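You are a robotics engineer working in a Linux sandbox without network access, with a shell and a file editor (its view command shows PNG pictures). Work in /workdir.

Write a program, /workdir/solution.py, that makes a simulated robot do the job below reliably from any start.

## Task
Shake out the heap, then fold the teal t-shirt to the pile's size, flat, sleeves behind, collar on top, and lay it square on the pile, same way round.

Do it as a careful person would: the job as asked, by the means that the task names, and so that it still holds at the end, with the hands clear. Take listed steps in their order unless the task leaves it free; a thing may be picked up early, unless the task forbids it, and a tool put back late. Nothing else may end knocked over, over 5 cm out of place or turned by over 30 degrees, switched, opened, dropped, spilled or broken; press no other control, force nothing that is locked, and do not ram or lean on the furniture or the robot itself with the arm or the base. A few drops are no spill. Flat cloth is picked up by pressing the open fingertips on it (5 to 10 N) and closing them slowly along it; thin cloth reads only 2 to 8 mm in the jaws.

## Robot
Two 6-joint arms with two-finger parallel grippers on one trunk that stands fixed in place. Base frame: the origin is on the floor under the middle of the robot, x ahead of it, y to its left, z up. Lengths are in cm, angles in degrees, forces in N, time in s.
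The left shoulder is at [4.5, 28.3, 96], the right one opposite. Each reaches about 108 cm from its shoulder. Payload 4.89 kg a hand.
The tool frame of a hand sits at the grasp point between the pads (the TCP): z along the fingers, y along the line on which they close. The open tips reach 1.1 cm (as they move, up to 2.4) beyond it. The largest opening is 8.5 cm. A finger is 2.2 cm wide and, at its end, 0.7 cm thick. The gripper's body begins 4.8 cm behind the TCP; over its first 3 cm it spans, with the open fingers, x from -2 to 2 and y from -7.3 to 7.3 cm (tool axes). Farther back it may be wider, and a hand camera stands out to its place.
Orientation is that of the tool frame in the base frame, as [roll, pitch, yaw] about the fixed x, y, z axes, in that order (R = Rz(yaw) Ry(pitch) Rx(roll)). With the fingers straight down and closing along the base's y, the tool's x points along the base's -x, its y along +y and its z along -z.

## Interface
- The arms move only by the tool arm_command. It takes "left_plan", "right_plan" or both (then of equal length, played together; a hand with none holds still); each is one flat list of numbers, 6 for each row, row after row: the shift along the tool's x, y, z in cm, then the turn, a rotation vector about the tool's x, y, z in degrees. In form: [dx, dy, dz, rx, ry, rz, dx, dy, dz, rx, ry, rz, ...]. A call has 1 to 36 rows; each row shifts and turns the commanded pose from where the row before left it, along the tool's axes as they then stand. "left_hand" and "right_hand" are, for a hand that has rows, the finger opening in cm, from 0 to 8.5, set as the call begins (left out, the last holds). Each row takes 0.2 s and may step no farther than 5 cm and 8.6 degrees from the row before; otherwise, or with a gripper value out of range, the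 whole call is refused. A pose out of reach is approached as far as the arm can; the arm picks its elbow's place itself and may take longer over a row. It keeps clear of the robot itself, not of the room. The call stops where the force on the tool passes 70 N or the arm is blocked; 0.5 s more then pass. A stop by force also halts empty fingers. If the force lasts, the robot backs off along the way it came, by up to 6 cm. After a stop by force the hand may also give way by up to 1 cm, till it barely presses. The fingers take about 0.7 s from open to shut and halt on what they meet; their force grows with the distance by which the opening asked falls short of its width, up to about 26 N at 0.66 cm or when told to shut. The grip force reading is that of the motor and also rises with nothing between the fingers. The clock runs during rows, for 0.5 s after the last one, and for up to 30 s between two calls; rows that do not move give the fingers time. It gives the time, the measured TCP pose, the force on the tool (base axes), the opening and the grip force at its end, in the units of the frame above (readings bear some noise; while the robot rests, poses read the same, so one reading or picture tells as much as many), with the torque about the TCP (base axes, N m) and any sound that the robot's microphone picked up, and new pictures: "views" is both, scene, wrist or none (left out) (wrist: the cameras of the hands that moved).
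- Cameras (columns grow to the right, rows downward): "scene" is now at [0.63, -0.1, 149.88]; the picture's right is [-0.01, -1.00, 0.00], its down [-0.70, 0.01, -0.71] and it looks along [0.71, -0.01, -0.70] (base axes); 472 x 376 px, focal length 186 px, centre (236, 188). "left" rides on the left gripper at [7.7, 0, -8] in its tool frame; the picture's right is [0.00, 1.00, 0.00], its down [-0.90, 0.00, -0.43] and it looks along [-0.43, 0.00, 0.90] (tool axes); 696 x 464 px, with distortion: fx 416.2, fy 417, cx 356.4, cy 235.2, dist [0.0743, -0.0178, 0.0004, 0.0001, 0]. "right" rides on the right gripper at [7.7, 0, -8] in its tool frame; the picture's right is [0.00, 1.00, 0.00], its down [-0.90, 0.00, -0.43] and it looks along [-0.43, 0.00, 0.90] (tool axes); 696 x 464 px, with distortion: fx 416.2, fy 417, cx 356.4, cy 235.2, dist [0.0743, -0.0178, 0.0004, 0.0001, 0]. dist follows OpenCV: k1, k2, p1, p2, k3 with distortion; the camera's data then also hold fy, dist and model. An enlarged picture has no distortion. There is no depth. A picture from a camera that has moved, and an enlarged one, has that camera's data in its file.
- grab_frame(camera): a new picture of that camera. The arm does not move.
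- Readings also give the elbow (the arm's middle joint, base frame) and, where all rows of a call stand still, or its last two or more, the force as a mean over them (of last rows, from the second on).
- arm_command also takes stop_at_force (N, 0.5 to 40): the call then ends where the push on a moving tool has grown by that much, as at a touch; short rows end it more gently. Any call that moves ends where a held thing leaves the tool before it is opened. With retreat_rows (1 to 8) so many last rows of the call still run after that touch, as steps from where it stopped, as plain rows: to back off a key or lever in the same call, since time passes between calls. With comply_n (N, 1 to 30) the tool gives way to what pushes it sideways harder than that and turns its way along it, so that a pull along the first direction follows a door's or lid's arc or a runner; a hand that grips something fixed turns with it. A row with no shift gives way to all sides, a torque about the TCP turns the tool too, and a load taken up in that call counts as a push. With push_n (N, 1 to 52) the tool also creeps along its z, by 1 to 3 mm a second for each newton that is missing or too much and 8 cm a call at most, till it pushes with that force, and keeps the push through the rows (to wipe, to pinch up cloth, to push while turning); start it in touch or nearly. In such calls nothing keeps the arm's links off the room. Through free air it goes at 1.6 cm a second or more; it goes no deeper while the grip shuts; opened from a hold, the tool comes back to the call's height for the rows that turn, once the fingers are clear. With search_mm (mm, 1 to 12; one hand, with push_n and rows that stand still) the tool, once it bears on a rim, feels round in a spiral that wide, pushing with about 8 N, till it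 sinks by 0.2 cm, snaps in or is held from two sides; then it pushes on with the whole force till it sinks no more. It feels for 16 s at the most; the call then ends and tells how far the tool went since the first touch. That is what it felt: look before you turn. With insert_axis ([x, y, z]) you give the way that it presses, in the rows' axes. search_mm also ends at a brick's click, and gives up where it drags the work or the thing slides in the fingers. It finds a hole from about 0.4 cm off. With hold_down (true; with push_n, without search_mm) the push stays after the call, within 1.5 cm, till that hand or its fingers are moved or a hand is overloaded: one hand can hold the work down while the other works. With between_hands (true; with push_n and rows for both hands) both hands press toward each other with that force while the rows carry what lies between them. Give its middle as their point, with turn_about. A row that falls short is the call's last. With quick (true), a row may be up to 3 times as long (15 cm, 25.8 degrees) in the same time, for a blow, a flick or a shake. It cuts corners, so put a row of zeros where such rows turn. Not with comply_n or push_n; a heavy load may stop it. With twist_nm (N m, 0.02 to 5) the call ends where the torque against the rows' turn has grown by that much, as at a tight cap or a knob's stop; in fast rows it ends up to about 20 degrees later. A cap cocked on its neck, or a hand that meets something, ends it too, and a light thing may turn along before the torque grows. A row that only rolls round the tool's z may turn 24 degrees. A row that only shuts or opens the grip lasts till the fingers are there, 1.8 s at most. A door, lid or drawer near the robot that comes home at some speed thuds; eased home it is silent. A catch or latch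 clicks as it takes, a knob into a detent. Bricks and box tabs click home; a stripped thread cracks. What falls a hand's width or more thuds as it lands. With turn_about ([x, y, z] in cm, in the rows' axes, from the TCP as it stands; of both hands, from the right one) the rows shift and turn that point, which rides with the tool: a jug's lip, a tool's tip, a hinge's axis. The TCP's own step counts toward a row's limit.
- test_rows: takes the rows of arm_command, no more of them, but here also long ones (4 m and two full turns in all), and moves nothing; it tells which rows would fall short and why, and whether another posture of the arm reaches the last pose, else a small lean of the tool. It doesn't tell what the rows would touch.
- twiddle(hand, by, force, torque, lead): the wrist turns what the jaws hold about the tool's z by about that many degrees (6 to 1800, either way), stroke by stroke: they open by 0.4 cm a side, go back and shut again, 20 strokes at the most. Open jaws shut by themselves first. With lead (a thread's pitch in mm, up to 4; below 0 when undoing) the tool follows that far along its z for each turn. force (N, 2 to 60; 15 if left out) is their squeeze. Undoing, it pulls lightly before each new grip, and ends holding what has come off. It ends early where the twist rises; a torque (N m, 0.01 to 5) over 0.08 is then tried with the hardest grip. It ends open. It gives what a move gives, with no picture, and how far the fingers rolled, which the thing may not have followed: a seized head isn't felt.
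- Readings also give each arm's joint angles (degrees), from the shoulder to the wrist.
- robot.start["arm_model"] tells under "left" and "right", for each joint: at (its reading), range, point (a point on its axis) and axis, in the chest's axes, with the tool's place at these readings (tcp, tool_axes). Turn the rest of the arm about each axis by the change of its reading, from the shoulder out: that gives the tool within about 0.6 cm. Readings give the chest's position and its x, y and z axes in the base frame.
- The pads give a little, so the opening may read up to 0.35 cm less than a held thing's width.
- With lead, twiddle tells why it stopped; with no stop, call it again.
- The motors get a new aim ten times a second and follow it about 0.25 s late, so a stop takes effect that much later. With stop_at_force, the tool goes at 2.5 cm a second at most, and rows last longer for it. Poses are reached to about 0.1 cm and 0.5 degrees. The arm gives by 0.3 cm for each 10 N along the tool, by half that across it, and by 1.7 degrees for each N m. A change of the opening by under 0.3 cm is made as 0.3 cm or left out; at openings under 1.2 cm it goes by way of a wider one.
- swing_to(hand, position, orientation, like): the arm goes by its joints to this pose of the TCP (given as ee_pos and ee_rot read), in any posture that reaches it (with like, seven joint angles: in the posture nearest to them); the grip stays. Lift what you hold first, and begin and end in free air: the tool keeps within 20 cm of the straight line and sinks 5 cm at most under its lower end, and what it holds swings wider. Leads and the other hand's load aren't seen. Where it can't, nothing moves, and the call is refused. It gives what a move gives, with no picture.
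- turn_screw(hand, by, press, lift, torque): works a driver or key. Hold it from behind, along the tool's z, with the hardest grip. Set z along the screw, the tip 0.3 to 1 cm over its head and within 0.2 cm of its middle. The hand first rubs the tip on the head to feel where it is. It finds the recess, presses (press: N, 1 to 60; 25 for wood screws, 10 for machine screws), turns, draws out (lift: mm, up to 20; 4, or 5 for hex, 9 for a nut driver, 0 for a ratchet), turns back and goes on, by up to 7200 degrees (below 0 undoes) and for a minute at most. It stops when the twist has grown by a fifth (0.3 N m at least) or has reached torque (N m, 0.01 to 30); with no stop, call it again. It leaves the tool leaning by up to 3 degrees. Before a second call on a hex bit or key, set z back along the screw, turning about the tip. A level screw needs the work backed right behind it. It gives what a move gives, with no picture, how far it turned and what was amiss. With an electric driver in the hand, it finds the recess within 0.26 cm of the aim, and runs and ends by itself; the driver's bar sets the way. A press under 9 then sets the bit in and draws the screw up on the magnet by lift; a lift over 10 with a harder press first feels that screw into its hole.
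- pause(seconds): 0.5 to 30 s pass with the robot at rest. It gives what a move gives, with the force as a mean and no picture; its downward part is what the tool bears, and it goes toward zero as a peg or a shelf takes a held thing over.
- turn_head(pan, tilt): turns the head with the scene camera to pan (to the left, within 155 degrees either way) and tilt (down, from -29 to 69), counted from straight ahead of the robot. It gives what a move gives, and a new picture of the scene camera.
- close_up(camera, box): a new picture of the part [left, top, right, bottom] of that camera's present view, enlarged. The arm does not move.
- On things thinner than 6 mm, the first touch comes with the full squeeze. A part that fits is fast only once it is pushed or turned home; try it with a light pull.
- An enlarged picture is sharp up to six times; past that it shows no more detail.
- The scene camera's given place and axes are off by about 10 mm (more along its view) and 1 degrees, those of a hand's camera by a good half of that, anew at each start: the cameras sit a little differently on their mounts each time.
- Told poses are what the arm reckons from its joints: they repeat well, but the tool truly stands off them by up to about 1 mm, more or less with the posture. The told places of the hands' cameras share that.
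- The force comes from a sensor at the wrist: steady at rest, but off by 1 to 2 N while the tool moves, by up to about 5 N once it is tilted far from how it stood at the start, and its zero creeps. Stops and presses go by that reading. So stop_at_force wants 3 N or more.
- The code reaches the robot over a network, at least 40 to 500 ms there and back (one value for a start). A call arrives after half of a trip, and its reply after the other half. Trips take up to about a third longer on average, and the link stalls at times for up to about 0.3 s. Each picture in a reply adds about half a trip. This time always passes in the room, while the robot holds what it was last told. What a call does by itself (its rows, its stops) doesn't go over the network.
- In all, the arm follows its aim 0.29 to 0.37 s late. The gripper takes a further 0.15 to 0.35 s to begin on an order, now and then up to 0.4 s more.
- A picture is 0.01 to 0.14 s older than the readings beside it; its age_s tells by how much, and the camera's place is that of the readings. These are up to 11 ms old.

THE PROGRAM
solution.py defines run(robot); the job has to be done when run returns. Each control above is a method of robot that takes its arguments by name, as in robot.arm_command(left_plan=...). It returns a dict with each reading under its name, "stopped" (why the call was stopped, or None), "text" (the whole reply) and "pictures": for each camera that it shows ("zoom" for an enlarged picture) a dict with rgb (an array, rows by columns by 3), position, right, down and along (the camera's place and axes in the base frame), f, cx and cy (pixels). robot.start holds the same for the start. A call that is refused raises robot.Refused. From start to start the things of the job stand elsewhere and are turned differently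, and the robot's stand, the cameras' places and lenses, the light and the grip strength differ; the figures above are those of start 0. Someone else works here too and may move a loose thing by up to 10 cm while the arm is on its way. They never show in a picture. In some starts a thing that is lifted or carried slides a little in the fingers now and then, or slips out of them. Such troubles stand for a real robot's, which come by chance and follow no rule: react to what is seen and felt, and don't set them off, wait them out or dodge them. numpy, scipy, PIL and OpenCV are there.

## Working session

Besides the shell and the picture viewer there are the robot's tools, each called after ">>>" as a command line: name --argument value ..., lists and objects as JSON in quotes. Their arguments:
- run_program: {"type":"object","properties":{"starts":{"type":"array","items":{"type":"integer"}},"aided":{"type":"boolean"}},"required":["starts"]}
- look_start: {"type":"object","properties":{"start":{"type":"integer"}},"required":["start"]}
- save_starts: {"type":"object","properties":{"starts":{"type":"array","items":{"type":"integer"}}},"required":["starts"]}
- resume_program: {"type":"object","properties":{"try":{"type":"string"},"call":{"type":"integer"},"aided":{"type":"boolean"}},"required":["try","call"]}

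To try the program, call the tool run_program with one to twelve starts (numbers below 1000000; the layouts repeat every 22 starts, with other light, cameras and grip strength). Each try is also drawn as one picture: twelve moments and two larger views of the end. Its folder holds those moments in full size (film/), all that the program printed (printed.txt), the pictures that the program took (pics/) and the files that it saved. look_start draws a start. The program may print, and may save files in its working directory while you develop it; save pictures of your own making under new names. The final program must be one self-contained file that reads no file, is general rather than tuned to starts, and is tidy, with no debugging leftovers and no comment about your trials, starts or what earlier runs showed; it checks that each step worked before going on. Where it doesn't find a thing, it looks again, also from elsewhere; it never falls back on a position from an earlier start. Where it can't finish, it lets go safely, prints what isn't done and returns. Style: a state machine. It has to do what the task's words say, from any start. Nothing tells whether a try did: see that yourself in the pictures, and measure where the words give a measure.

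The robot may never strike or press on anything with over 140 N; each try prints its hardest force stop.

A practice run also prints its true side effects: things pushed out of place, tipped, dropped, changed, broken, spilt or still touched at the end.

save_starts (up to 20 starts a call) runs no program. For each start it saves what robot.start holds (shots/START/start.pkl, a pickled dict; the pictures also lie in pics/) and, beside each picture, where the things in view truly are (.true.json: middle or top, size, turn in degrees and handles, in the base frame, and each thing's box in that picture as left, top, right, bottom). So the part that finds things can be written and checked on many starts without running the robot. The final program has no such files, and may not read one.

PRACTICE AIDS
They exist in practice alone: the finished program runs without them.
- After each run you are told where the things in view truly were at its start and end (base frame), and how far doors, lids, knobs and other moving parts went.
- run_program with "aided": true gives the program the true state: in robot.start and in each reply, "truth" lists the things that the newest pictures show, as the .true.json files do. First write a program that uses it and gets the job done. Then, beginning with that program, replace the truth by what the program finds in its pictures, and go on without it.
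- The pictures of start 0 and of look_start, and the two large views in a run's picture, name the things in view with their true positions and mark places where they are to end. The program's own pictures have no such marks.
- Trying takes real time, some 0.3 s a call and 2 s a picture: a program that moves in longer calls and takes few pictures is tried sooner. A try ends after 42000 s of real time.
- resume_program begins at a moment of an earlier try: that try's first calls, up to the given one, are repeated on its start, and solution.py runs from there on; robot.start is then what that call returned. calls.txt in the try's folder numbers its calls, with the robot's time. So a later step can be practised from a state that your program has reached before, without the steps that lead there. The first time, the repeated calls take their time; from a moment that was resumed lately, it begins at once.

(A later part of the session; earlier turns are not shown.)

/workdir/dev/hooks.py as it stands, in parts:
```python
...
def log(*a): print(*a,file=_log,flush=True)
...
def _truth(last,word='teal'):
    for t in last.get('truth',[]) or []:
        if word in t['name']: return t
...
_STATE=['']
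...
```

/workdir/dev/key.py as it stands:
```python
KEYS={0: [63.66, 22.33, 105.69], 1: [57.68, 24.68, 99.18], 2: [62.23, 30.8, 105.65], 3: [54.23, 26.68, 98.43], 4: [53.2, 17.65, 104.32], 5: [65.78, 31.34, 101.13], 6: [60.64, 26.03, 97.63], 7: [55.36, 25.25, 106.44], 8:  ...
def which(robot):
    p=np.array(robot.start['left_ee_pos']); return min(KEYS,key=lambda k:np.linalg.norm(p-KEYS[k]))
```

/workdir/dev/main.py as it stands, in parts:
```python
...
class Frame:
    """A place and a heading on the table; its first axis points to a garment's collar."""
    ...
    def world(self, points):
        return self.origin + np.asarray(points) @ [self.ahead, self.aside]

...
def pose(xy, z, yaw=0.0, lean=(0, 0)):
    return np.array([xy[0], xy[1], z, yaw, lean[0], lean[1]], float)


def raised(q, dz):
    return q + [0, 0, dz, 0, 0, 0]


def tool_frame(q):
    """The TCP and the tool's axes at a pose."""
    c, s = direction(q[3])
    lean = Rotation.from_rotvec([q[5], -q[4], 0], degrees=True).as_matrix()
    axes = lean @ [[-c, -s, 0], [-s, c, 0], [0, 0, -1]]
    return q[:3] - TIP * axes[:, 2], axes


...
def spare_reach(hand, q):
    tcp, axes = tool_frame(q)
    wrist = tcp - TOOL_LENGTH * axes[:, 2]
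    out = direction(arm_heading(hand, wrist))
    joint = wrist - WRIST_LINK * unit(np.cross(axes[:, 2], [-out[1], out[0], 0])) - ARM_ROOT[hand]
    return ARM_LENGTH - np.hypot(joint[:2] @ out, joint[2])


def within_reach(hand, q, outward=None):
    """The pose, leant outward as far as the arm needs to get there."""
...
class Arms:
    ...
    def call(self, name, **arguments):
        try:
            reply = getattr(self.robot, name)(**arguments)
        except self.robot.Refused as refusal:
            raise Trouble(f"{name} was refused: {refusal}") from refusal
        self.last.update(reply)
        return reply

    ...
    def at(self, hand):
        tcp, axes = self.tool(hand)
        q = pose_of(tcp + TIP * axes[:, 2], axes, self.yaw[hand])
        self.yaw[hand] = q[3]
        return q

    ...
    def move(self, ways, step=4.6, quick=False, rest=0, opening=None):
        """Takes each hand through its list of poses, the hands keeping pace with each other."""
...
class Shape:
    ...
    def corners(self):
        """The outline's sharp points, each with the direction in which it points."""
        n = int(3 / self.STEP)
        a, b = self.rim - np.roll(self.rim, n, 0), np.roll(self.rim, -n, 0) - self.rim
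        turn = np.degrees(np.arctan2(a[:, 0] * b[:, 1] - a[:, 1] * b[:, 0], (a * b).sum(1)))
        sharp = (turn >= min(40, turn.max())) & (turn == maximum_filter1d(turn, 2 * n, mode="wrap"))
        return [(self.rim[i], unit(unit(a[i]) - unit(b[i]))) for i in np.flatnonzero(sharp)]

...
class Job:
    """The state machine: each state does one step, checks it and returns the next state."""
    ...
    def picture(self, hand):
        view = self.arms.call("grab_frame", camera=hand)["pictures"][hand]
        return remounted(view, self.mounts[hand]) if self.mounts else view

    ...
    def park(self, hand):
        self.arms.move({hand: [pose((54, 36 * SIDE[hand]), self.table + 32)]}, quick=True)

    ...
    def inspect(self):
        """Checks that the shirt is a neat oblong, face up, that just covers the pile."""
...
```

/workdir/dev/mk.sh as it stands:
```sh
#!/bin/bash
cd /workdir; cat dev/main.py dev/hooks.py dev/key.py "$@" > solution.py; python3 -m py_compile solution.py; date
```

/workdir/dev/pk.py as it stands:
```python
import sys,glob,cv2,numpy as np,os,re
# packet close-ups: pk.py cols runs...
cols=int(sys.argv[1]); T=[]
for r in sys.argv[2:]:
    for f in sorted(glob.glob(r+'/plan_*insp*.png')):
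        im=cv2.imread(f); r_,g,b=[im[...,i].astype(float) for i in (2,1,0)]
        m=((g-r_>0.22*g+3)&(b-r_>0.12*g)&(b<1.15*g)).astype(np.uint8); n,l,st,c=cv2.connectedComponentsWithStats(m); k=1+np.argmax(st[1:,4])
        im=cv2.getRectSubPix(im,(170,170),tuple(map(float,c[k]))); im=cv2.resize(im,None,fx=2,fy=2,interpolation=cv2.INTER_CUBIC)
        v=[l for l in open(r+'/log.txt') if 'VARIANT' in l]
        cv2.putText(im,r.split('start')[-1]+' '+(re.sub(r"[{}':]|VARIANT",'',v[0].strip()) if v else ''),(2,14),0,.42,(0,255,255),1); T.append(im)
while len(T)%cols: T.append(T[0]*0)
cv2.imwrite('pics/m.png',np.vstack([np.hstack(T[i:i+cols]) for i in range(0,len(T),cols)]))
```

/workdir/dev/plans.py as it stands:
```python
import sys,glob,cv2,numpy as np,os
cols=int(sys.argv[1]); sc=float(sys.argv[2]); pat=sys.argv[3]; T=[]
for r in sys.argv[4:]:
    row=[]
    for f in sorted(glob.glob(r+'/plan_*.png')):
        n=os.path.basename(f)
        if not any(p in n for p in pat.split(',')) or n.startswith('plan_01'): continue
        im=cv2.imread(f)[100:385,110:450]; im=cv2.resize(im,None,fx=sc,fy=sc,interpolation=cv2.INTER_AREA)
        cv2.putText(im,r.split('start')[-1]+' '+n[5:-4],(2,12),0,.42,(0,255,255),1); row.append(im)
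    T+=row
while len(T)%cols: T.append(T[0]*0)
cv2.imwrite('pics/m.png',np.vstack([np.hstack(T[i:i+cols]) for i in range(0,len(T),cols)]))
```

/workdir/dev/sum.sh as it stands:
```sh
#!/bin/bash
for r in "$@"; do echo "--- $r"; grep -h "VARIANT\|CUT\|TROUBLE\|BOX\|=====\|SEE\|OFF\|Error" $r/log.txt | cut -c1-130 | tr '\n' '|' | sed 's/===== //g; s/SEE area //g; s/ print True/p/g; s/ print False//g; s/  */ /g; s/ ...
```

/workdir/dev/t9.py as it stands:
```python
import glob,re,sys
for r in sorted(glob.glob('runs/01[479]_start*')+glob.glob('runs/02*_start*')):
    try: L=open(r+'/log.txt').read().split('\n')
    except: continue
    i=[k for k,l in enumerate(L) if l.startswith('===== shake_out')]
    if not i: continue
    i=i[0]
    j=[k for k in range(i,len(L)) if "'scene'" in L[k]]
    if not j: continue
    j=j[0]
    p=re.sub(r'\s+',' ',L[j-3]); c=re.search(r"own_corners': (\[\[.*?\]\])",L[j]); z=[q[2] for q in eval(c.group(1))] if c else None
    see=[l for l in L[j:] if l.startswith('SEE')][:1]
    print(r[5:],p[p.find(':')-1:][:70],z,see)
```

```bash
cd /workdir; cat > dev/x22.py <<'EOF'

PICS=False
_JOB=[None]; _FORCE=[False]
_find=find_shirt
def find_shirt(view,z):
    S=_find(view,z); J=_JOB[0]
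    if S and _FORCE[0] and _STATE[0]=='shake_out' and J.shakes==1:
        D=np.array(_truth(J.arms.last)['own_corners'][3][:2]); C=[c for c in S.corners() if np.linalg.norm(c[0]-D)<4.5]
        log('FORCE',len(C))
        if C: S.corners=lambda: C
    return S
def _side(J,tag):
    a=J.arms; J.park('right'); p=J.pile
    a.move({'left':[pose(p.world((0,27)),95,p.angle-90,-30*p.aside),pose(p.world((0,24)),83,p.angle-90,-52*p.aside)]},rest=1,opening=8.5)
    v=J.picture('left'); cv2.imwrite(f'side_{tag}.jpg',v['rgb'][::-1,::-1,::-1]); log('SIDE',tag,_truth(a.last))
    a.move({'left':[pose(p.world((0,27)),98,p.angle-90,-30*p.aside)]}); J.park('left')
def _pat(J):
    a=J.arms; p=J.pile
    _side(J,'before')
    for x in (-7.5,-3.5,3):
        q=within_reach('right',pose(p.world((x,0)),J.pile_top+6,p.angle))
        a.move({'right':[raised(q,5),q]},opening=8.5 if x!=-3.5 else 3)
        a.call('arm_command',right_plan=[0,0,1,0,0,0]*8,stop_at_force=12); log('PAT',x,a.at('right'))
        a.move({'right':[raised(q,5)]})
    _side(J,'after')
    J.inspect()
def run(robot):
    job=Job(robot); _JOB[0]=job; state=job.survey; k=which(robot); _FORCE[0]=k%3!=0; log('VARIANT',k,_FORCE[0])
    while state:
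        if job.arms.last['t']>290 and state.__name__ in('shake_out',): log('CUT'); return
        try: state=state()
        except Trouble as trouble: print(f"{state.__name__}: {trouble}"); state=job.recover
    if job.undone is None and k%3==0:
        try: _pat(job)
        except Trouble as e: log('PAT TROUBLE',e)
EOF
dev/mk.sh dev/x22.py; python3 -c "
import sys; sys.path.insert(0,'dev'); from main import *
for P in ((78,-34,-10),(90,-25,-12),(88,-33,25),(82,-42,13)):
    p=Frame(P[:2],P[2]); q=pose(p.world((0,24)),83,p.angle-90,-52*p.aside); print(spare_reach('left',q),tool_frame(q)[0]+tool_frame(q)[1]@[7.7,0,-8],tool_frame(q)[1]@[-.43,0,.9])
"
```

```text
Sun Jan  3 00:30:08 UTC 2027
6.6934760592280895 [84.41385263  2.3747658  83.33519654] [-0.16912362 -0.95914771 -0.2152507 ]
-3.8365431597873965 [97.6794065  11.12876705 83.33519654] [-0.20249437 -0.9526611  -0.2152507 ]
18.61099174594613 [72.39021195  0.4752985  83.33519654] [ 0.41160657 -0.88269313 -0.2152507 ]
13.64260466596022 [73.69122918 -6.01075966 83.33519654] [ 0.21908976 -0.94898199 -0.2152507 ]
```

>>> run_program --starts '[46,47,48,49,50,51,52,53,54,55,56,57]' --aided true

```text
start 46: the program ran to its end; ended at 369 s after 144 calls; force stops 0; side effects: none; picture: runs/022_start46/film.png
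truly, at the start (base frame, cm): small teal t-shirt middle [73.5, 2.5, 76.2], its own corners (two of the hem, then the upper outer ends) [[67.3, 2.1, 73.1], [70.9, 1.6, 73.2], [76.9, -6.7, 73.1], [68.4, 10.0, 73.1]], the middle of its top edge [83.2, 0.8, 73.2], 21% lying open; folded small t-shirt middle [80.4, -31.3, 76.1], turned -72.0 degrees; folded small t-shirt middle [80.2, -30.7, 74.0], turned -75.0 degrees
truly, at the end (base frame, cm): small teal t-shirt middle [87.5, 13.8, 73.7], its own corners (two of the hem, then the upper outer ends) [[68.0, 33.0, 73.6], [64.0, 1.2, 74.0], [93.0, -9.9, 73.7], [95.1, 33.3, 73.1]], the middle of its top edge [99.7, 10.2, 73.2], 82% lying open

start 47: the program ran to its end; ended at 358 s after 153 calls; force stops 0; side effects: none; picture: runs/022_start47/film.png
truly, at the start (base frame, cm): small teal t-shirt middle [73.5, 2.5, 76.2], its own corners (two of the hem, then the upper outer ends) [[67.4, 2.1, 73.1], [70.9, 1.5, 73.2], [76.9, -6.7, 73.1], [68.4, 10.0, 73.1]], the middle of its top edge [83.2, 0.7, 73.2], 21% lying open; folded small t-shirt middle [77.6, -40.1, 76.1], turned -88.0 degrees; folded small t-shirt middle [77.4, -39.7, 74.0], turned -91.0 degrees
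truly, at the end (base frame, cm): small teal t-shirt middle [82.2, 11.5, 73.8], its own corners (two of the hem, then the upper outer ends) [[64.1, 27.7, 74.8], [65.0, -2.9, 74.3], [93.3, -9.6, 73.4], [94.2, 28.9, 74.3]], the middle of its top edge [95.4, 11.3, 73.2], 79% lying open

start 48: the program ran to its end; ended at 302 s after 134 calls; force stops 0; side effects: none; picture: runs/022_start48/film.png
truly, at the start (base frame, cm): small teal t-shirt middle [73.5, 2.5, 76.2], its own corners (two of the hem, then the upper outer ends) [[67.4, 2.1, 73.1], [70.9, 1.5, 73.2], [76.9, -6.7, 73.1], [68.4, 10.0, 73.1]], the middle of its top edge [83.2, 0.7, 73.2], 21% lying open; folded small t-shirt middle [82.7, -25.4, 76.1], turned -83.0 degrees; folded small t-shirt middle [82.7, -24.6, 74.0], turned -85.0 degrees
truly, at the end (base frame, cm): small teal t-shirt middle [86.0, 9.9, 73.7], its own corners (two of the hem, then the upper outer ends) [[69.5, 31.0, 74.0], [61.3, 0.7, 74.3], [90.1, -10.1, 74.0], [96.3, 27.5, 73.1]], the middle of its top edge [97.2, 4.5, 73.2], 81% lying open

start 49: the program ran to its end; ended at 270 s after 141 calls; force stops 0; side effects: none; picture: runs/022_start49/film.png
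truly, at the start (base frame, cm): small teal t-shirt middle [73.5, 2.5, 76.2], its own corners (two of the hem, then the upper outer ends) [[67.4, 2.1, 73.1], [70.9, 1.5, 73.2], [76.9, -6.7, 73.1], [68.4, 10.0, 73.1]], the middle of its top edge [83.2, 0.7, 73.2], 21% lying open; folded small t-shirt middle [86.1, -32.7, 76.1], turned -108.0 degrees; folded small t-shirt middle [85.9, -32.2, 74.0], turned -111.0 degrees
truly, at the end (base frame, cm): small teal t-shirt middle [84.9, -32.2, 78.6], its own corners (two of the hem, then the upper outer ends) [[93.1, -31.3, 77.5], [90.2, -36.8, 78.4], [89.1, -29.4, 79.1], [88.7, -35.2, 78.3]], the middle of its top edge [95.5, -34.9, 77.9], 27% lying open; folded small t-shirt middle [85.9, -32.6, 76.1], turned -103.0 degrees
put_pile_back: stopped in row 3 (right hand): the held thing left the tool; the commanded pose is now the measured one

start 50: the program ran to its end; ended at 331 s after 167 calls; force stops 0; side effects: none; picture: runs/022_start50/film.png
truly, at the start (base frame, cm): small teal t-shirt middle [73.5, 2.5, 76.2], its own corners (two of the hem, then the upper outer ends) [[67.4, 2.1, 73.1], [70.9, 1.5, 73.2], [76.9, -6.7, 73.1], [68.4, 10.0, 73.1]], the middle of its top edge [83.2, 0.7, 73.2], 21% lying open; folded small t-shirt middle [81.4, -38.6, 76.1], turned -113.0 degrees; folded small t-shirt middle [81.2, -37.7, 74.0], turned -116.0 degrees
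truly, at the end (base frame, cm): small teal t-shirt middle [80.7, -38.4, 78.7], its own corners (two of the hem, then the upper outer ends) [[90.1, -36.5, 77.9], [86.9, -45.3, 78.3], [87.0, -37.0, 80.1], [85.8, -38.0, 78.4]], the middle of its top edge [90.4, -42.5, 77.3], 27% lying open; folded small t-shirt middle [81.3, -38.8, 76.1], turned -110.0 degrees
lay_by_shoulders: an edge of the shirt is not where it should be
lay_by_shoulders: an edge of the shirt is not where it should be
lay_by_shoulders: an edge of the shirt is not where it should be

start 51: the program ran to its end; ended at 255 s after 122 calls; force stops 0; side effects: none; picture: runs/022_start51/film.png
truly, at the start (base frame, cm): small teal t-shirt middle [73.5, 2.5, 76.2], its own corners (two of the hem, then the upper outer ends) [[67.4, 2.1, 73.1], [70.9, 1.5, 73.2], [76.9, -6.7, 73.1], [68.4, 10.0, 73.1]], the middle of its top edge [83.2, 0.7, 73.2], 21% lying open; folded small t-shirt middle [80.0, -27.6, 76.1], turned -112.0 degrees; folded small t-shirt middle [79.8, -26.8, 74.0], turned -114.0 degrees
truly, at the end (base frame, cm): small teal t-shirt middle [79.4, -27.3, 78.4], its own corners (two of the hem, then the upper outer ends) [[87.5, -27.1, 77.7], [84.6, -33.2, 77.5], [86.0, -28.5, 78.3], [84.0, -29.7, 77.4]], the middle of its top edge [89.8, -31.7, 77.3], 30% lying open; folded small t-shirt middle [80.0, -27.6, 76.1], turned -112.0 degrees

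start 52: the program ran to its end; ended at 441 s after 191 calls; force stops 0; side effects: none; picture: runs/022_start52/film.png
truly, at the start (base frame, cm): small teal t-shirt middle [73.5, 2.5, 76.2], its own corners (two of the hem, then the upper outer ends) [[67.4, 2.1, 73.1], [70.9, 1.5, 73.2], [76.9, -6.7, 73.1], [68.4, 10.0, 73.1]], the middle of its top edge [83.2, 0.7, 73.2], 21% lying open; folded small t-shirt middle [85.6, -36.2, 76.1], turned -71.0 degrees; folded small t-shirt middle [85.4, -35.6, 74.0], turned -74.0 degrees
truly, at the end (base frame, cm): small teal t-shirt middle [86.0, 11.9, 73.7], its own corners (two of the hem, then the upper outer ends) [[64.3, 27.7, 73.4], [64.7, -3.8, 74.3], [92.3, -8.5, 73.7], [95.5, 33.9, 73.1]], the middle of its top edge [95.0, 12.3, 73.2], 80% lying open

start 53: the program ran to its end; ended at 258 s after 118 calls; force stops 0; side effects: none; picture: runs/022_start53/film.png
truly, at the start (base frame, cm): small teal t-shirt middle [73.5, 2.5, 76.2], its own corners (two of the hem, then the upper outer ends) [[67.4, 2.1, 73.1], [70.9, 1.5, 73.2], [76.9, -6.7, 73.1], [68.4, 10.0, 73.1]], the middle of its top edge [83.2, 0.7, 73.2], 21% lying open
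truly, at the end (base frame, cm): small teal t-shirt middle [84.9, -31.5, 78.4], its own corners (two of the hem, then the upper outer ends) [[92.8, -27.1, 78.1], [91.4, -33.5, 77.7], [89.7, -26.7, 79.0], [90.2, -29.5, 78.3]], the middle of its top edge [96.3, -29.5, 77.3], 29% lying open; folded small t-shirt middle [86.0, -31.2, 76.1], turned -79.0 degrees

start 54: the program ran to its end; ended at 355 s after 154 calls; force stops 0; side effects: none; picture: runs/022_start54/film.png
truly, at the start (base frame, cm): small teal t-shirt middle [73.5, 2.5, 76.2], its own corners (two of the hem, then the upper outer ends) [[67.4, 2.1, 73.1], [70.9, 1.5, 73.2], [76.9, -6.7, 73.1], [68.4, 10.0, 73.1]], the middle of its top edge [83.2, 0.7, 73.2], 21% lying open; folded small t-shirt middle [82.4, -38.3, 76.1], turned -94.0 degrees; folded small t-shirt middle [82.3, -38.4, 74.0], turned -97.0 degrees
truly, at the end (base frame, cm): small teal t-shirt middle [81.5, 11.3, 73.8], its own corners (two of the hem, then the upper outer ends) [[65.8, 27.8, 75.2], [65.1, -3.3, 74.2], [88.8, -6.9, 73.3], [91.0, 30.5, 73.1]], the middle of its top edge [96.1, 10.0, 73.2], 75% lying open

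start 55: the program ran to its end; ended at 358 s after 143 calls; force stops 0; side effects: none; picture: runs/022_start55/film.png
truly, at the start (base frame, cm): small teal t-shirt middle [73.5, 2.5, 76.2], its own corners (two of the hem, then the upper outer ends) [[67.4, 2.1, 73.1], [70.9, 1.5, 73.2], [76.9, -6.7, 73.1], [68.4, 10.0, 73.1]], the middle of its top edge [83.2, 0.7, 73.2], 21% lying open; folded small t-shirt middle [83.0, -40.9, 76.1], turned -98.0 degrees; folded small t-shirt middle [82.8, -41.1, 74.0], turned -101.0 degrees
truly, at the end (base frame, cm): small teal t-shirt middle [85.5, 13.1, 73.7], its own corners (two of the hem, then the upper outer ends) [[64.8, 30.2, 74.4], [62.6, -1.3, 73.3], [89.6, -4.9, 76.4], [94.0, 32.5, 73.1]], the middle of its top edge [95.1, 10.8, 73.2], 80% lying open

start 56: the program ran to its end; ended at 205 s after 95 calls; force stops 0; side effects: none; picture: runs/022_start56/film.png
truly, at the start (base frame, cm): small teal t-shirt middle [73.5, 2.5, 76.2], its own corners (two of the hem, then the upper outer ends) [[67.4, 2.1, 73.1], [70.9, 1.5, 73.2], [76.9, -6.7, 73.1], [68.4, 10.0, 73.1]], the middle of its top edge [83.2, 0.7, 73.2], 21% lying open; folded small t-shirt middle [79.3, -34.2, 76.1], turned -100.0 degrees; folded small t-shirt middle [79.1, -34.3, 74.0], turned -103.0 degrees
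truly, at the end (base frame, cm): small teal t-shirt middle [78.7, -33.9, 79.0], its own corners (two of the hem, then the upper outer ends) [[87.7, -29.5, 77.8], [84.7, -39.1, 77.9], [83.5, -33.9, 79.0], [83.0, -35.8, 78.1]], the middle of its top edge [89.6, -36.5, 77.3], 28% lying open; folded small t-shirt middle [79.3, -34.2, 76.1], turned -100.0 degrees; folded small t-shirt middle [79.1, -34.3, 74.0], turned -103.0 degrees

start 57: the program ran to its end; ended at 432 s after 190 calls; force stops 0; side effects: none; picture: runs/022_start57/film.png
truly, at the start (base frame, cm): small teal t-shirt middle [73.5, 2.5, 76.2], its own corners (two of the hem, then the upper outer ends) [[67.4, 2.1, 73.1], [70.9, 1.5, 73.2], [76.9, -6.7, 73.1], [68.4, 10.0, 73.1]], the middle of its top edge [83.2, 0.7, 73.2], 21% lying open; folded small t-shirt middle [78.5, -32.4, 76.1], turned -75.0 degrees; folded small t-shirt middle [78.4, -31.5, 74.0], turned -78.0 degrees; narrow chimney middle [70.0, -70.5, 76.5], turned -90.0 degrees
truly, at the end (base frame, cm): small teal t-shirt middle [77.3, -32.7, 78.8], its own corners (two of the hem, then the upper outer ends) [[82.6, -28.3, 78.2], [85.9, -35.9, 78.0], [81.6, -26.9, 79.5], [81.6, -31.2, 77.6]], the middle of its top edge [88.1, -29.8, 77.3], 28% lying open; folded small t-shirt middle [78.5, -32.4, 76.1], turned -75.0 degrees
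```

```bash
cd /workdir; dev/sum.sh runs/022_start*; ls runs/022_start46 runs/022_start56
```

```text
--- runs/022_start46
VARIANT 5 True|look|303p|shake_out|look|1016|lay_by_hem|look|1205p|shake_out|look|1108|lay_by_hem|look|1157p|shake_out|look|1059|lay_by_hem|look|1158p|lay_by_shoulders|look|1252p|lay_by_shoulders|look|1238p|CUT|
--- runs/022_start47
VARIANT 5 True|look|301p|shake_out|look|1017|lay_by_hem|look|1178p|shake_out|look|1088|lay_by_hem|look|1177p|shake_out|look|1061|lay_by_hem|look|1186p|shake_out|look|1099|lay_by_hem|look|1196p|CUT|
--- runs/022_start48
VARIANT 4 True|look|302p|shake_out|look|1029|lay_by_hem|look|1127p|shake_out|look|1098|lay_by_hem|look|1142p|shake_out|look|992|lay_by_hem|look|1133p|lay_by_shoulders|look|1225p|CUT|
--- runs/022_start49
VARIANT 9 False|look|302p|shake_out|look|871p|lay_by_shoulders|look|1406p|fold_left_side|1046p|BOX [104.4 14.1] -1.6 [-44.1 -23.3] [-0.4 9. ]|fold_right_side|716p|BOX [82. 13.9] -2.0 [-21.6 -9.3] [21.6 9.3]|draw_pile_near|fold_in_half|716p|BOX [82.1 14. ] -2.0 [-21.7 -9.3] [21.7 9.3]|inspect|OFF [0.2 0.4] 0.5|BOX [ 81.4 -31.2] -14.6 [-11.5 -9.2] [11.5 9.2]|put_pile_back|TROUBLE stopped in row 3 (right hand): the held thing left the tool; the commanded pose is now the measured one|recover|inspect|OFF [5. 0.7] 3.5|BOX [ 86. -32.2] -11.6 [-11.4 -9.2] [11.4 9.2]|inspect|OFF [4.7 0.6] 3.0|BOX [ 85.7 -32.2] -12.1 [-11.5 -9.3] [11.5 9.3]|
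--- runs/022_start50
VARIANT 17 True|look|304p|shake_out|look|1038|lay_by_hem|look|1096p|lay_by_shoulders|TROUBLE an edge of the shirt is not where it should be|recover|look|1096p|lay_by_shoulders|TROUBLE an edge of the shirt is not where it should be|recover|look|1096p|lay_by_shoulders|TROUBLE an edge of the shirt is not where it should be|recover|look|1096p|shake_out|look|981p|lay_by_shoulders|look|1347p|fold_left_side|1025p|BOX [105. 13.3] -0.2 [-43.8 -20.6] [-0.1 8.9]|fold_right_side|739p|BOX [82.9 12.6] 0.0 [-22. -9.4] [22. 9.4]|draw_pile_near|fold_in_half|739p|BOX [82.9 12.7] 0.0 [-22. -9.4] [22. 9.4]|inspect|OFF [ 0.1 -0.3] -2.0|BOX [ 75.5 -37. ] -22.7 [-11. -9.8] [11. 9.8]|put_pile_back|inspect|OFF [ 0.2 -0.3] -1.5|BOX [ 81.3 -39.1] -22.2 [-11. -9.8] [11. 9.8]|
--- runs/022_start51
VARIANT 12 False|look|303p|shake_out|look|938p|lay_by_shoulders|look|1313p|fold_left_side|1047p|BOX [104.2 13. ] -1.7 [-43.9 -22.1] [-0.6 9.5]|fold_right_side|748p|BOX [81.6 13.4] -0.5 [-21.7 -9.7] [21.7 9.7]|draw_pile_near|fold_in_half|749p|BOX [81.6 13.4] -0.5 [-21.7 -9.7] [21.7 9.7]|inspect|OFF [ 0.4 -0. ] 0.5|BOX [ 80.2 -27.5] -20.3 [-11.6 -10.4] [11.6 10.4]|inspect|OFF [0.4 0. ] 0.5|BOX [ 80.2 -27.4] -20.3 [-11.7 -10.4] [11.7 10.4]|
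--- runs/022_start52
VARIANT 21 False|look|301p|shake_out|look|1030|lay_by_hem|look|1201p|shake_out|look|1080|lay_by_hem|look|1112p|shake_out|look|1053|lay_by_hem|look|1197p|shake_out|look|1065|lay_by_hem|look|1176p|lay_by_shoulders|look|1213p|lay_by_shoulders|look|1223p|lay_by_shoulders|look|1208p|CUT|
--- runs/022_start53
VARIANT 15 False|look|307p|shake_out|look|1046p|lay_by_shoulders|look|1403p|fold_left_side|1085p|BOX [103.6 12.5] -1.6 [-44. -23.4] [0.1 9.4]|fold_right_side|754p|BOX [81.6 12.5] -2.5 [-21.9 -9.4] [21.9 9.4]|draw_pile_near|fold_in_half|754p|BOX [81.6 12.5] -2.5 [-21.9 -9.4] [21.9 9.4]|inspect|OFF [0.1 0.2] -0.5|BOX [ 85.7 -31.1] 11.0 [-11.7 -10.1] [11.7 10.1]|inspect|OFF [0.1 0.2] -0.5|BOX [ 85.8 -31.1] 11.0 [-11.8 -10.1] [11.8 10.1]|
--- runs/022_start54
VARIANT 2 True|look|304p|shake_out|look|978|lay_by_hem|look|1118p|shake_out|look|1045|lay_by_hem|look|1164p|lay_by_shoulders|look|1247p|lay_by_shoulders|look|1216p|lay_by_shoulders|look|1217p|shake_out|look|1102|lay_by_hem|look|1150p|CUT|
--- runs/022_start55
VARIANT 15 False|look|303p|shake_out|look|990|lay_by_hem|look|1156p|lay_by_shoulders|look|1280p|lay_by_shoulders|look|1245p|shake_out|look|1081|lay_by_hem|look|1190p|lay_by_shoulders|look|1254p|lay_by_shoulders|look|1243p|lay_by_shoulders|look|1219p|CUT|
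--- runs/022_start56
VARIANT 4 True|look|305p|shake_out|look|986p|lay_by_shoulders|look|1315p|fold_left_side|1024p|BOX [103.8 13.5] -1.0 [-43.7 -22. ] [-0.5 8.9]|fold_right_side|718p|BOX [81.3 13.5] -1.5 [-21.7 -9.6] [21.7 9.6]|draw_pile_near|fold_in_half|717p|BOX [81.3 13.4] -2.0 [-21.7 -9.5] [21.7 9.5]|inspect|OFF [0.4 0.5] 1.5|BOX [ 79.6 -33.7] -7.7 [-11.4 -9.6] [11.4 9.6]|
--- runs/022_start57
VARIANT 5 True|look|312p|shake_out|look|973|lay_by_hem|look|1117p|shake_out|look|1007|lay_by_hem|look|1159p|lay_by_shoulders|look|1281p|lay_by_shoulders|look|1244p|shake_out|look|823p|lay_by_shoulders|look|1408p|fold_left_side|1065p|BOX [104.2 13.2] 1.4 [-44. -22.9] [-0. 9.3]|fold_right_side|740p|BOX [82. 12.2] 1.0 [-21.8 -9.9] [21.8 9.9]|draw_pile_near|fold_in_half|738p|BOX [82.1 12.2] 1.0 [-21.7 -9.9] [21.7 9.9]|inspect|OFF [-0.2 -0.3] -2.0|BOX [ 78.1 -32.6] 13.3 [-11.5 -9.4] [11.5 9.4]|
runs/022_start46:
calls.txt
film
film.png
log.txt
pics
plan_01_look.png
plan_02_look.png
plan_03_look.png
plan_04_look.png
plan_05_look.png
plan_06_look.png
plan_07_look.png
plan_08_look.png
plan_09_look.png
printed.txt
solution.py

runs/022_start56:
calls.txt
film
film.png
log.txt
pics
plan_01_look.png
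plan_02_look.png
plan_03_look.png
plan_04_fold_left_side.png
plan_05_fold_right_side.png
plan_06_fold_in_half.png
plan_07_inspect.png
printed.txt
solution.py
```

```bash
cd /workdir; python3 dev/plans.py 5 0.85 look runs/022_start46 runs/022_start48 runs/022_start50 runs/022_start55
```

```text
(no output)
```

View /workdir/pics/m.png

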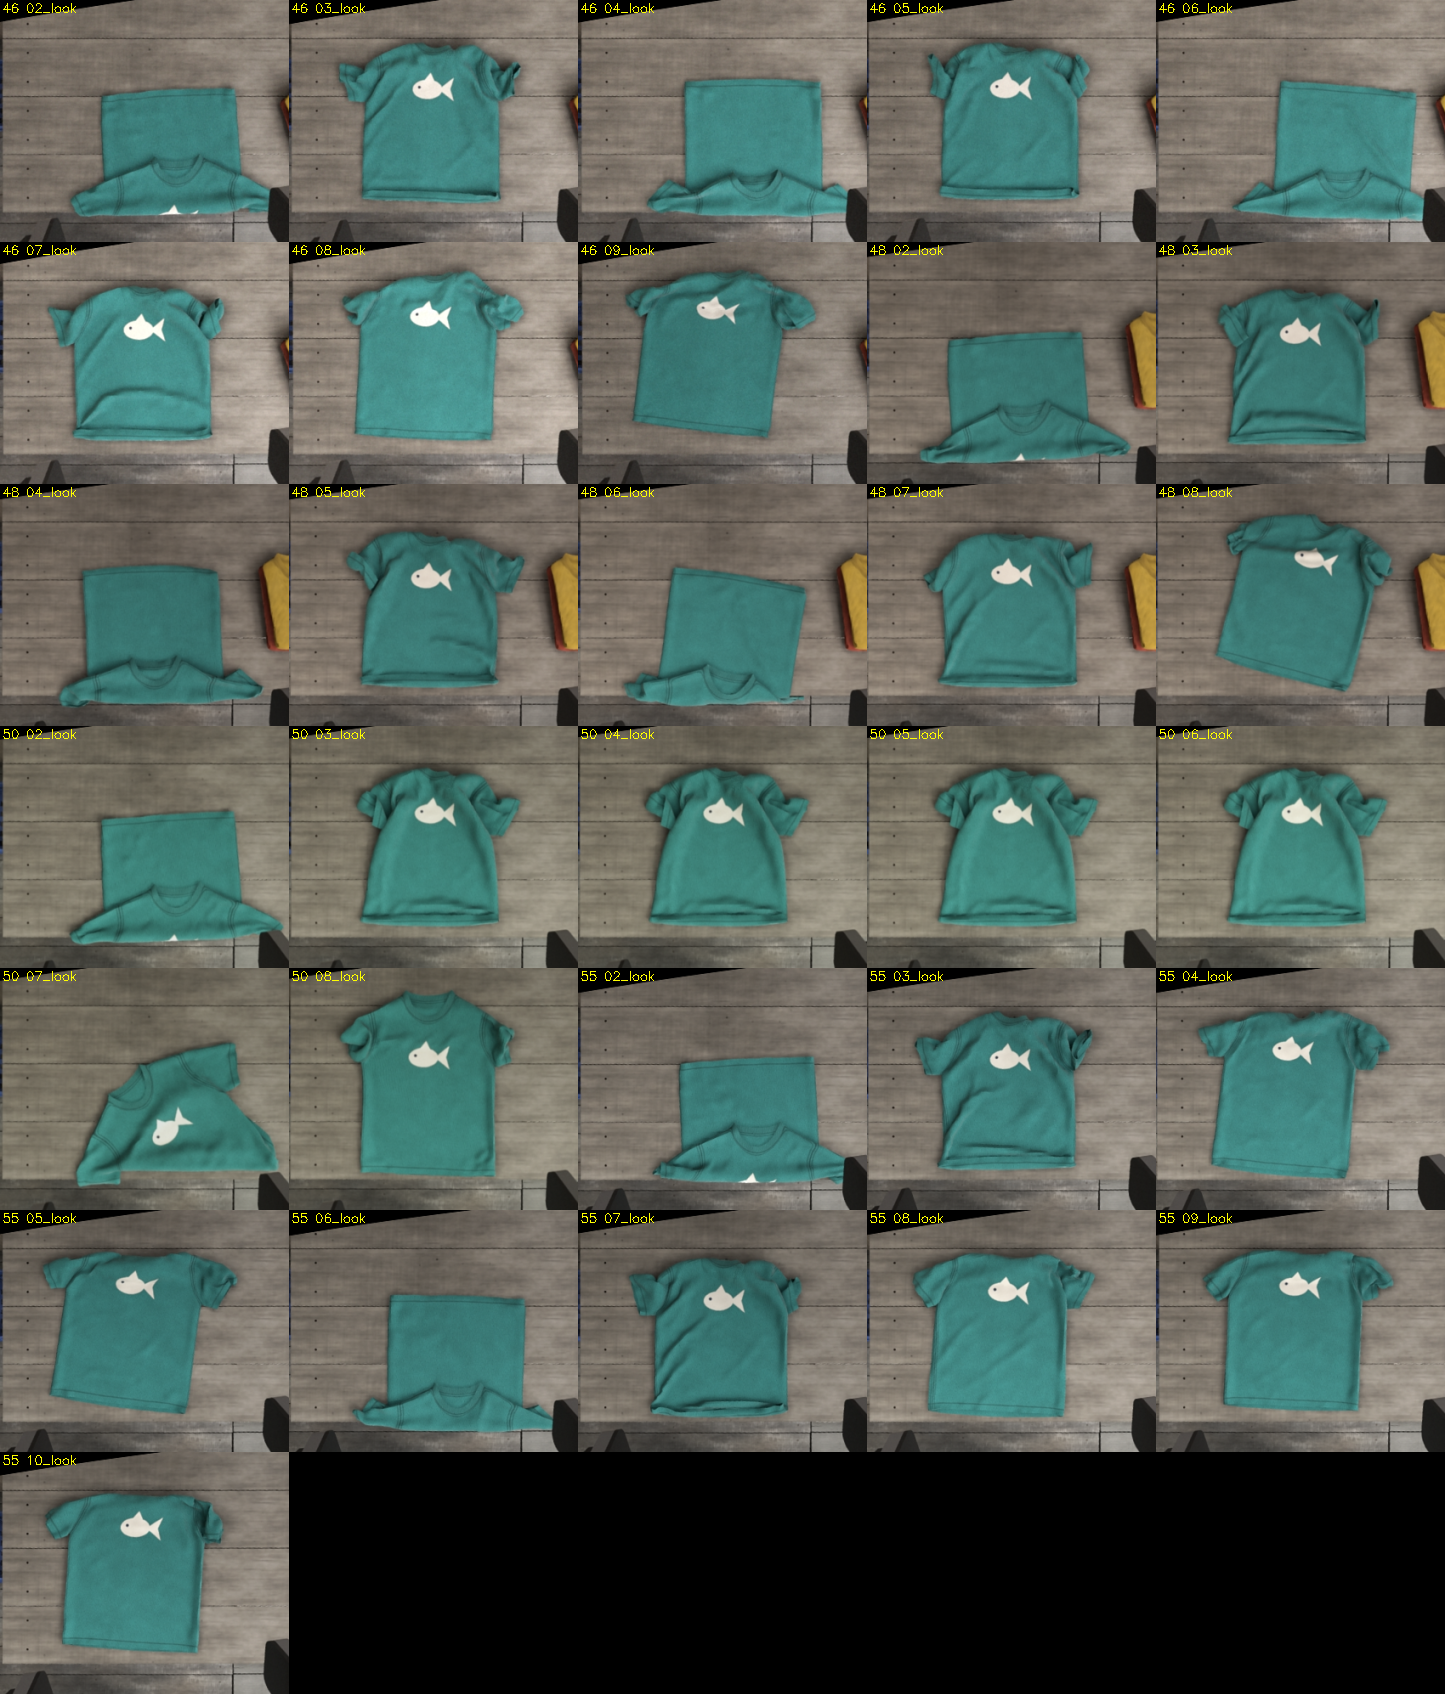

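```bash
cd /workdir; python3 dev/t9.py | grep 022_; grep -h FORCE runs/022_start*/log.txt | tr '\n' ' '; python3 dev/t14.py runs/022_start*
```

```text
022_start46 r:[78.3 -5.7 73.2 73.6 0.2 0.2] w0.36 f[-1.4, -0.7, 6.7]  [83.8, 99.7, 128.3, 85.4] ['SEE area 1016 print False']
022_start47 r:[78.3 -5.7 73.3 74.2 0.3 0.6] w0.4 f[-0.7, 1.5, 7.1]  [83.3, 99.3, 128.5, 85.2] ['SEE area 1017 print False']
022_start48 r:[78.3 -5.8 73.3 71.6 0.1 -0.1] w0.4 f[-1.4, 0.2, 6.8]  [83.7, 99.6, 129.1, 85.4] ['SEE area 1029 print False']
022_start49 r:[78.4 -5.9 73.1 71.3 0.1 -0. ] w0.3 f[-0.4, -0.3, 6.5]  [84.1, 99.8, 129.0, 85.4] ['SEE area 871 print True']
022_start50 r:[78.5 -5.8 73.2 73.6 0.2 0.2] w0.41 f[-1.4, -0.4, 6.6]  [83.7, 99.1, 128.7, 85.2] ['SEE area 1038 print False']
022_start51 r:[78.2 -5.8 73.2 74.5 0.1 0.2] w0.36 f[-1.7, -0.9, 7.6]  [82.9, 98.7, 128.7, 85.1] ['SEE area 938 print True']
022_start52 r:[78. -6.1 73.2 65.3 0.1 0.2] w0.25 f[-0.4, 2.2, 6.8]  [83.6, 98.7, 128.2, 84.2] ['SEE area 1030 print False']
022_start53 r:[78.2 -5.9 73.2 73.8 0.1 0.3] w0.36 f[-1.8, -0.5, 7.4]  [82.1, 97.6, 128.8, 83.6] ['SEE area 1046 print True']
022_start54 r:[78. -5.8 73.2 74.1 0.1 0.4] w0.37 f[0.2, 0.5, 6.5]  [83.1, 98.8, 128.9, 84.5] ['SEE area 978 print False']
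022_start55 r:[78.2 -6. 73.3 72.8 -0. 0.2] w0.32 f[-1.4, 0.1, 8.7]  [83.0, 98.6, 128.6, 84.1] ['SEE area 990 print False']
022_start56 r:[78.2 -5.9 73.3 74.7 0.1 0.2] w0.36 f[-0.3, 0.0, 6.7]  [82.7, 97.9, 128.4, 84.1] ['SEE area 986 print True']
022_start57 r:[78.1 -6. 73.2 73.8 0.1 0.2] w0.35 f[-1.5, 1.8, 6.8]  [82.9, 98.4, 128.7, 84.3] ['SEE area 973 print False']
FORCE 2 FORCE 1 FORCE 1 FORCE 1 FORCE 1 FORCE 0 FORCE 1 
```

View /workdir/pics/m.png

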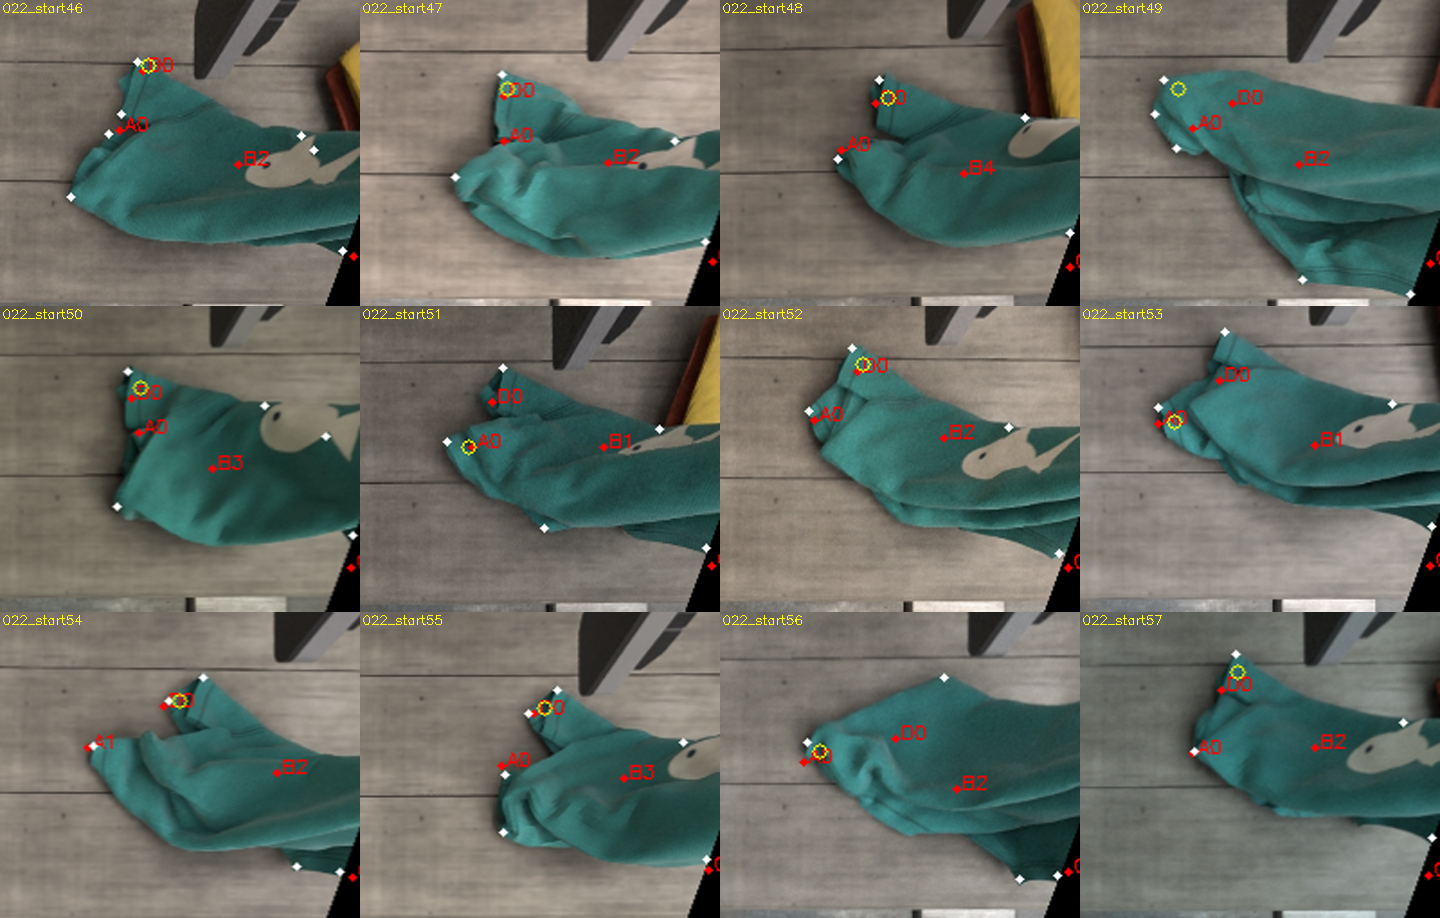

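```bash
cd /workdir; grep -h "^SIDE\|^PAT" runs/022_start*/log.txt | sed "s/'box.*//; s/'name': 'small teal t-shirt', //; s/'corners.*'top_z'/top/; s/'own_c.*//" ; python3 -c "
import cv2,glob,numpy as np
R=[]
for r in sorted(glob.glob('runs/022*/side_before.jpg')):
    R.append(np.hstack([cv2.imread(f)[60:340] for f in (r,r.replace('before','after'))]))
cv2.imwrite('pics/m.png',np.vstack(R))"
```

```text
SIDE before {'centre': [85.0, -32.1, 78.9], top: 81.4, 
PAT -7.5 [ 73.7 -29.8  74.9 -15.1  -0.   -0. ]
PAT -3.5 [ 77.8 -30.6  77.7 -15.   -0.1   0.1]
PAT 3 [ 84.1 -32.4  76.7 -15.1   0.7  -0.1]
SIDE after {'centre': [84.9, -32.2, 78.6], top: 81.0, 
SIDE before {'centre': [79.4, -27.3, 78.8], top: 81.3, 
PAT -7.5 [ 73.1 -24.7  76.7 -20.7  -0.   -0.3]
PAT -3.5 [ 76.8 -26.   77.8 -21.1   0.1  -0. ]
PAT 3 [ 82.8 -28.4  76.8 -20.6   0.1  -0. ]
SIDE after {'centre': [79.4, -27.3, 78.4], top: 80.3, 
SIDE before {'centre': [84.8, -31.5, 78.8], top: 81.0, 
PAT -7.5 [ 78.4 -32.7  76.7  11.3  -0.2   0.4]
PAT -3.5 [ 82.4 -32.   78.   11.6   0.5   0.2]
PAT 3 [ 88.8 -30.7  76.8  11.5   0.5  -0.2]
SIDE after {'centre': [84.9, -31.5, 78.4], top: 80.7, 
```

View /workdir/pics/m.png

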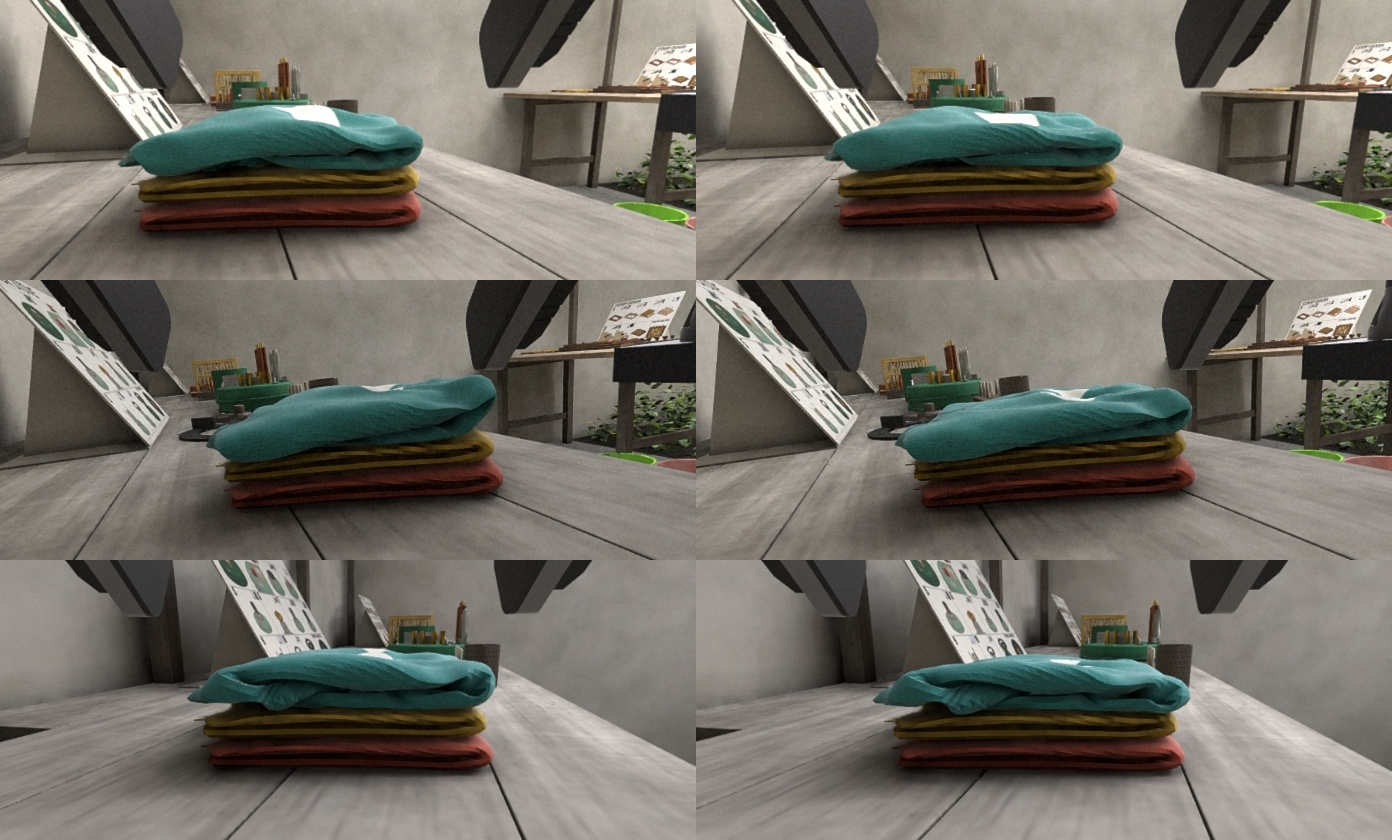

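```bash
cd /workdir; python3 dev/pk.py 4 runs/022_start49 runs/022_start51 runs/022_start53 runs/022_start50 runs/022_start56 runs/022_start57; for s in 49 51 53; do ls runs/022_start$s/pics | tail -8 | grep png | tr '\n' ' '; done
```

```text
145_right.png 149_left.png 165_left.png 171_right.png 125_right.png 129_left.png 145_left.png 151_right.png 122_right.png 125_left.png 142_left.png 147_right.png 
```

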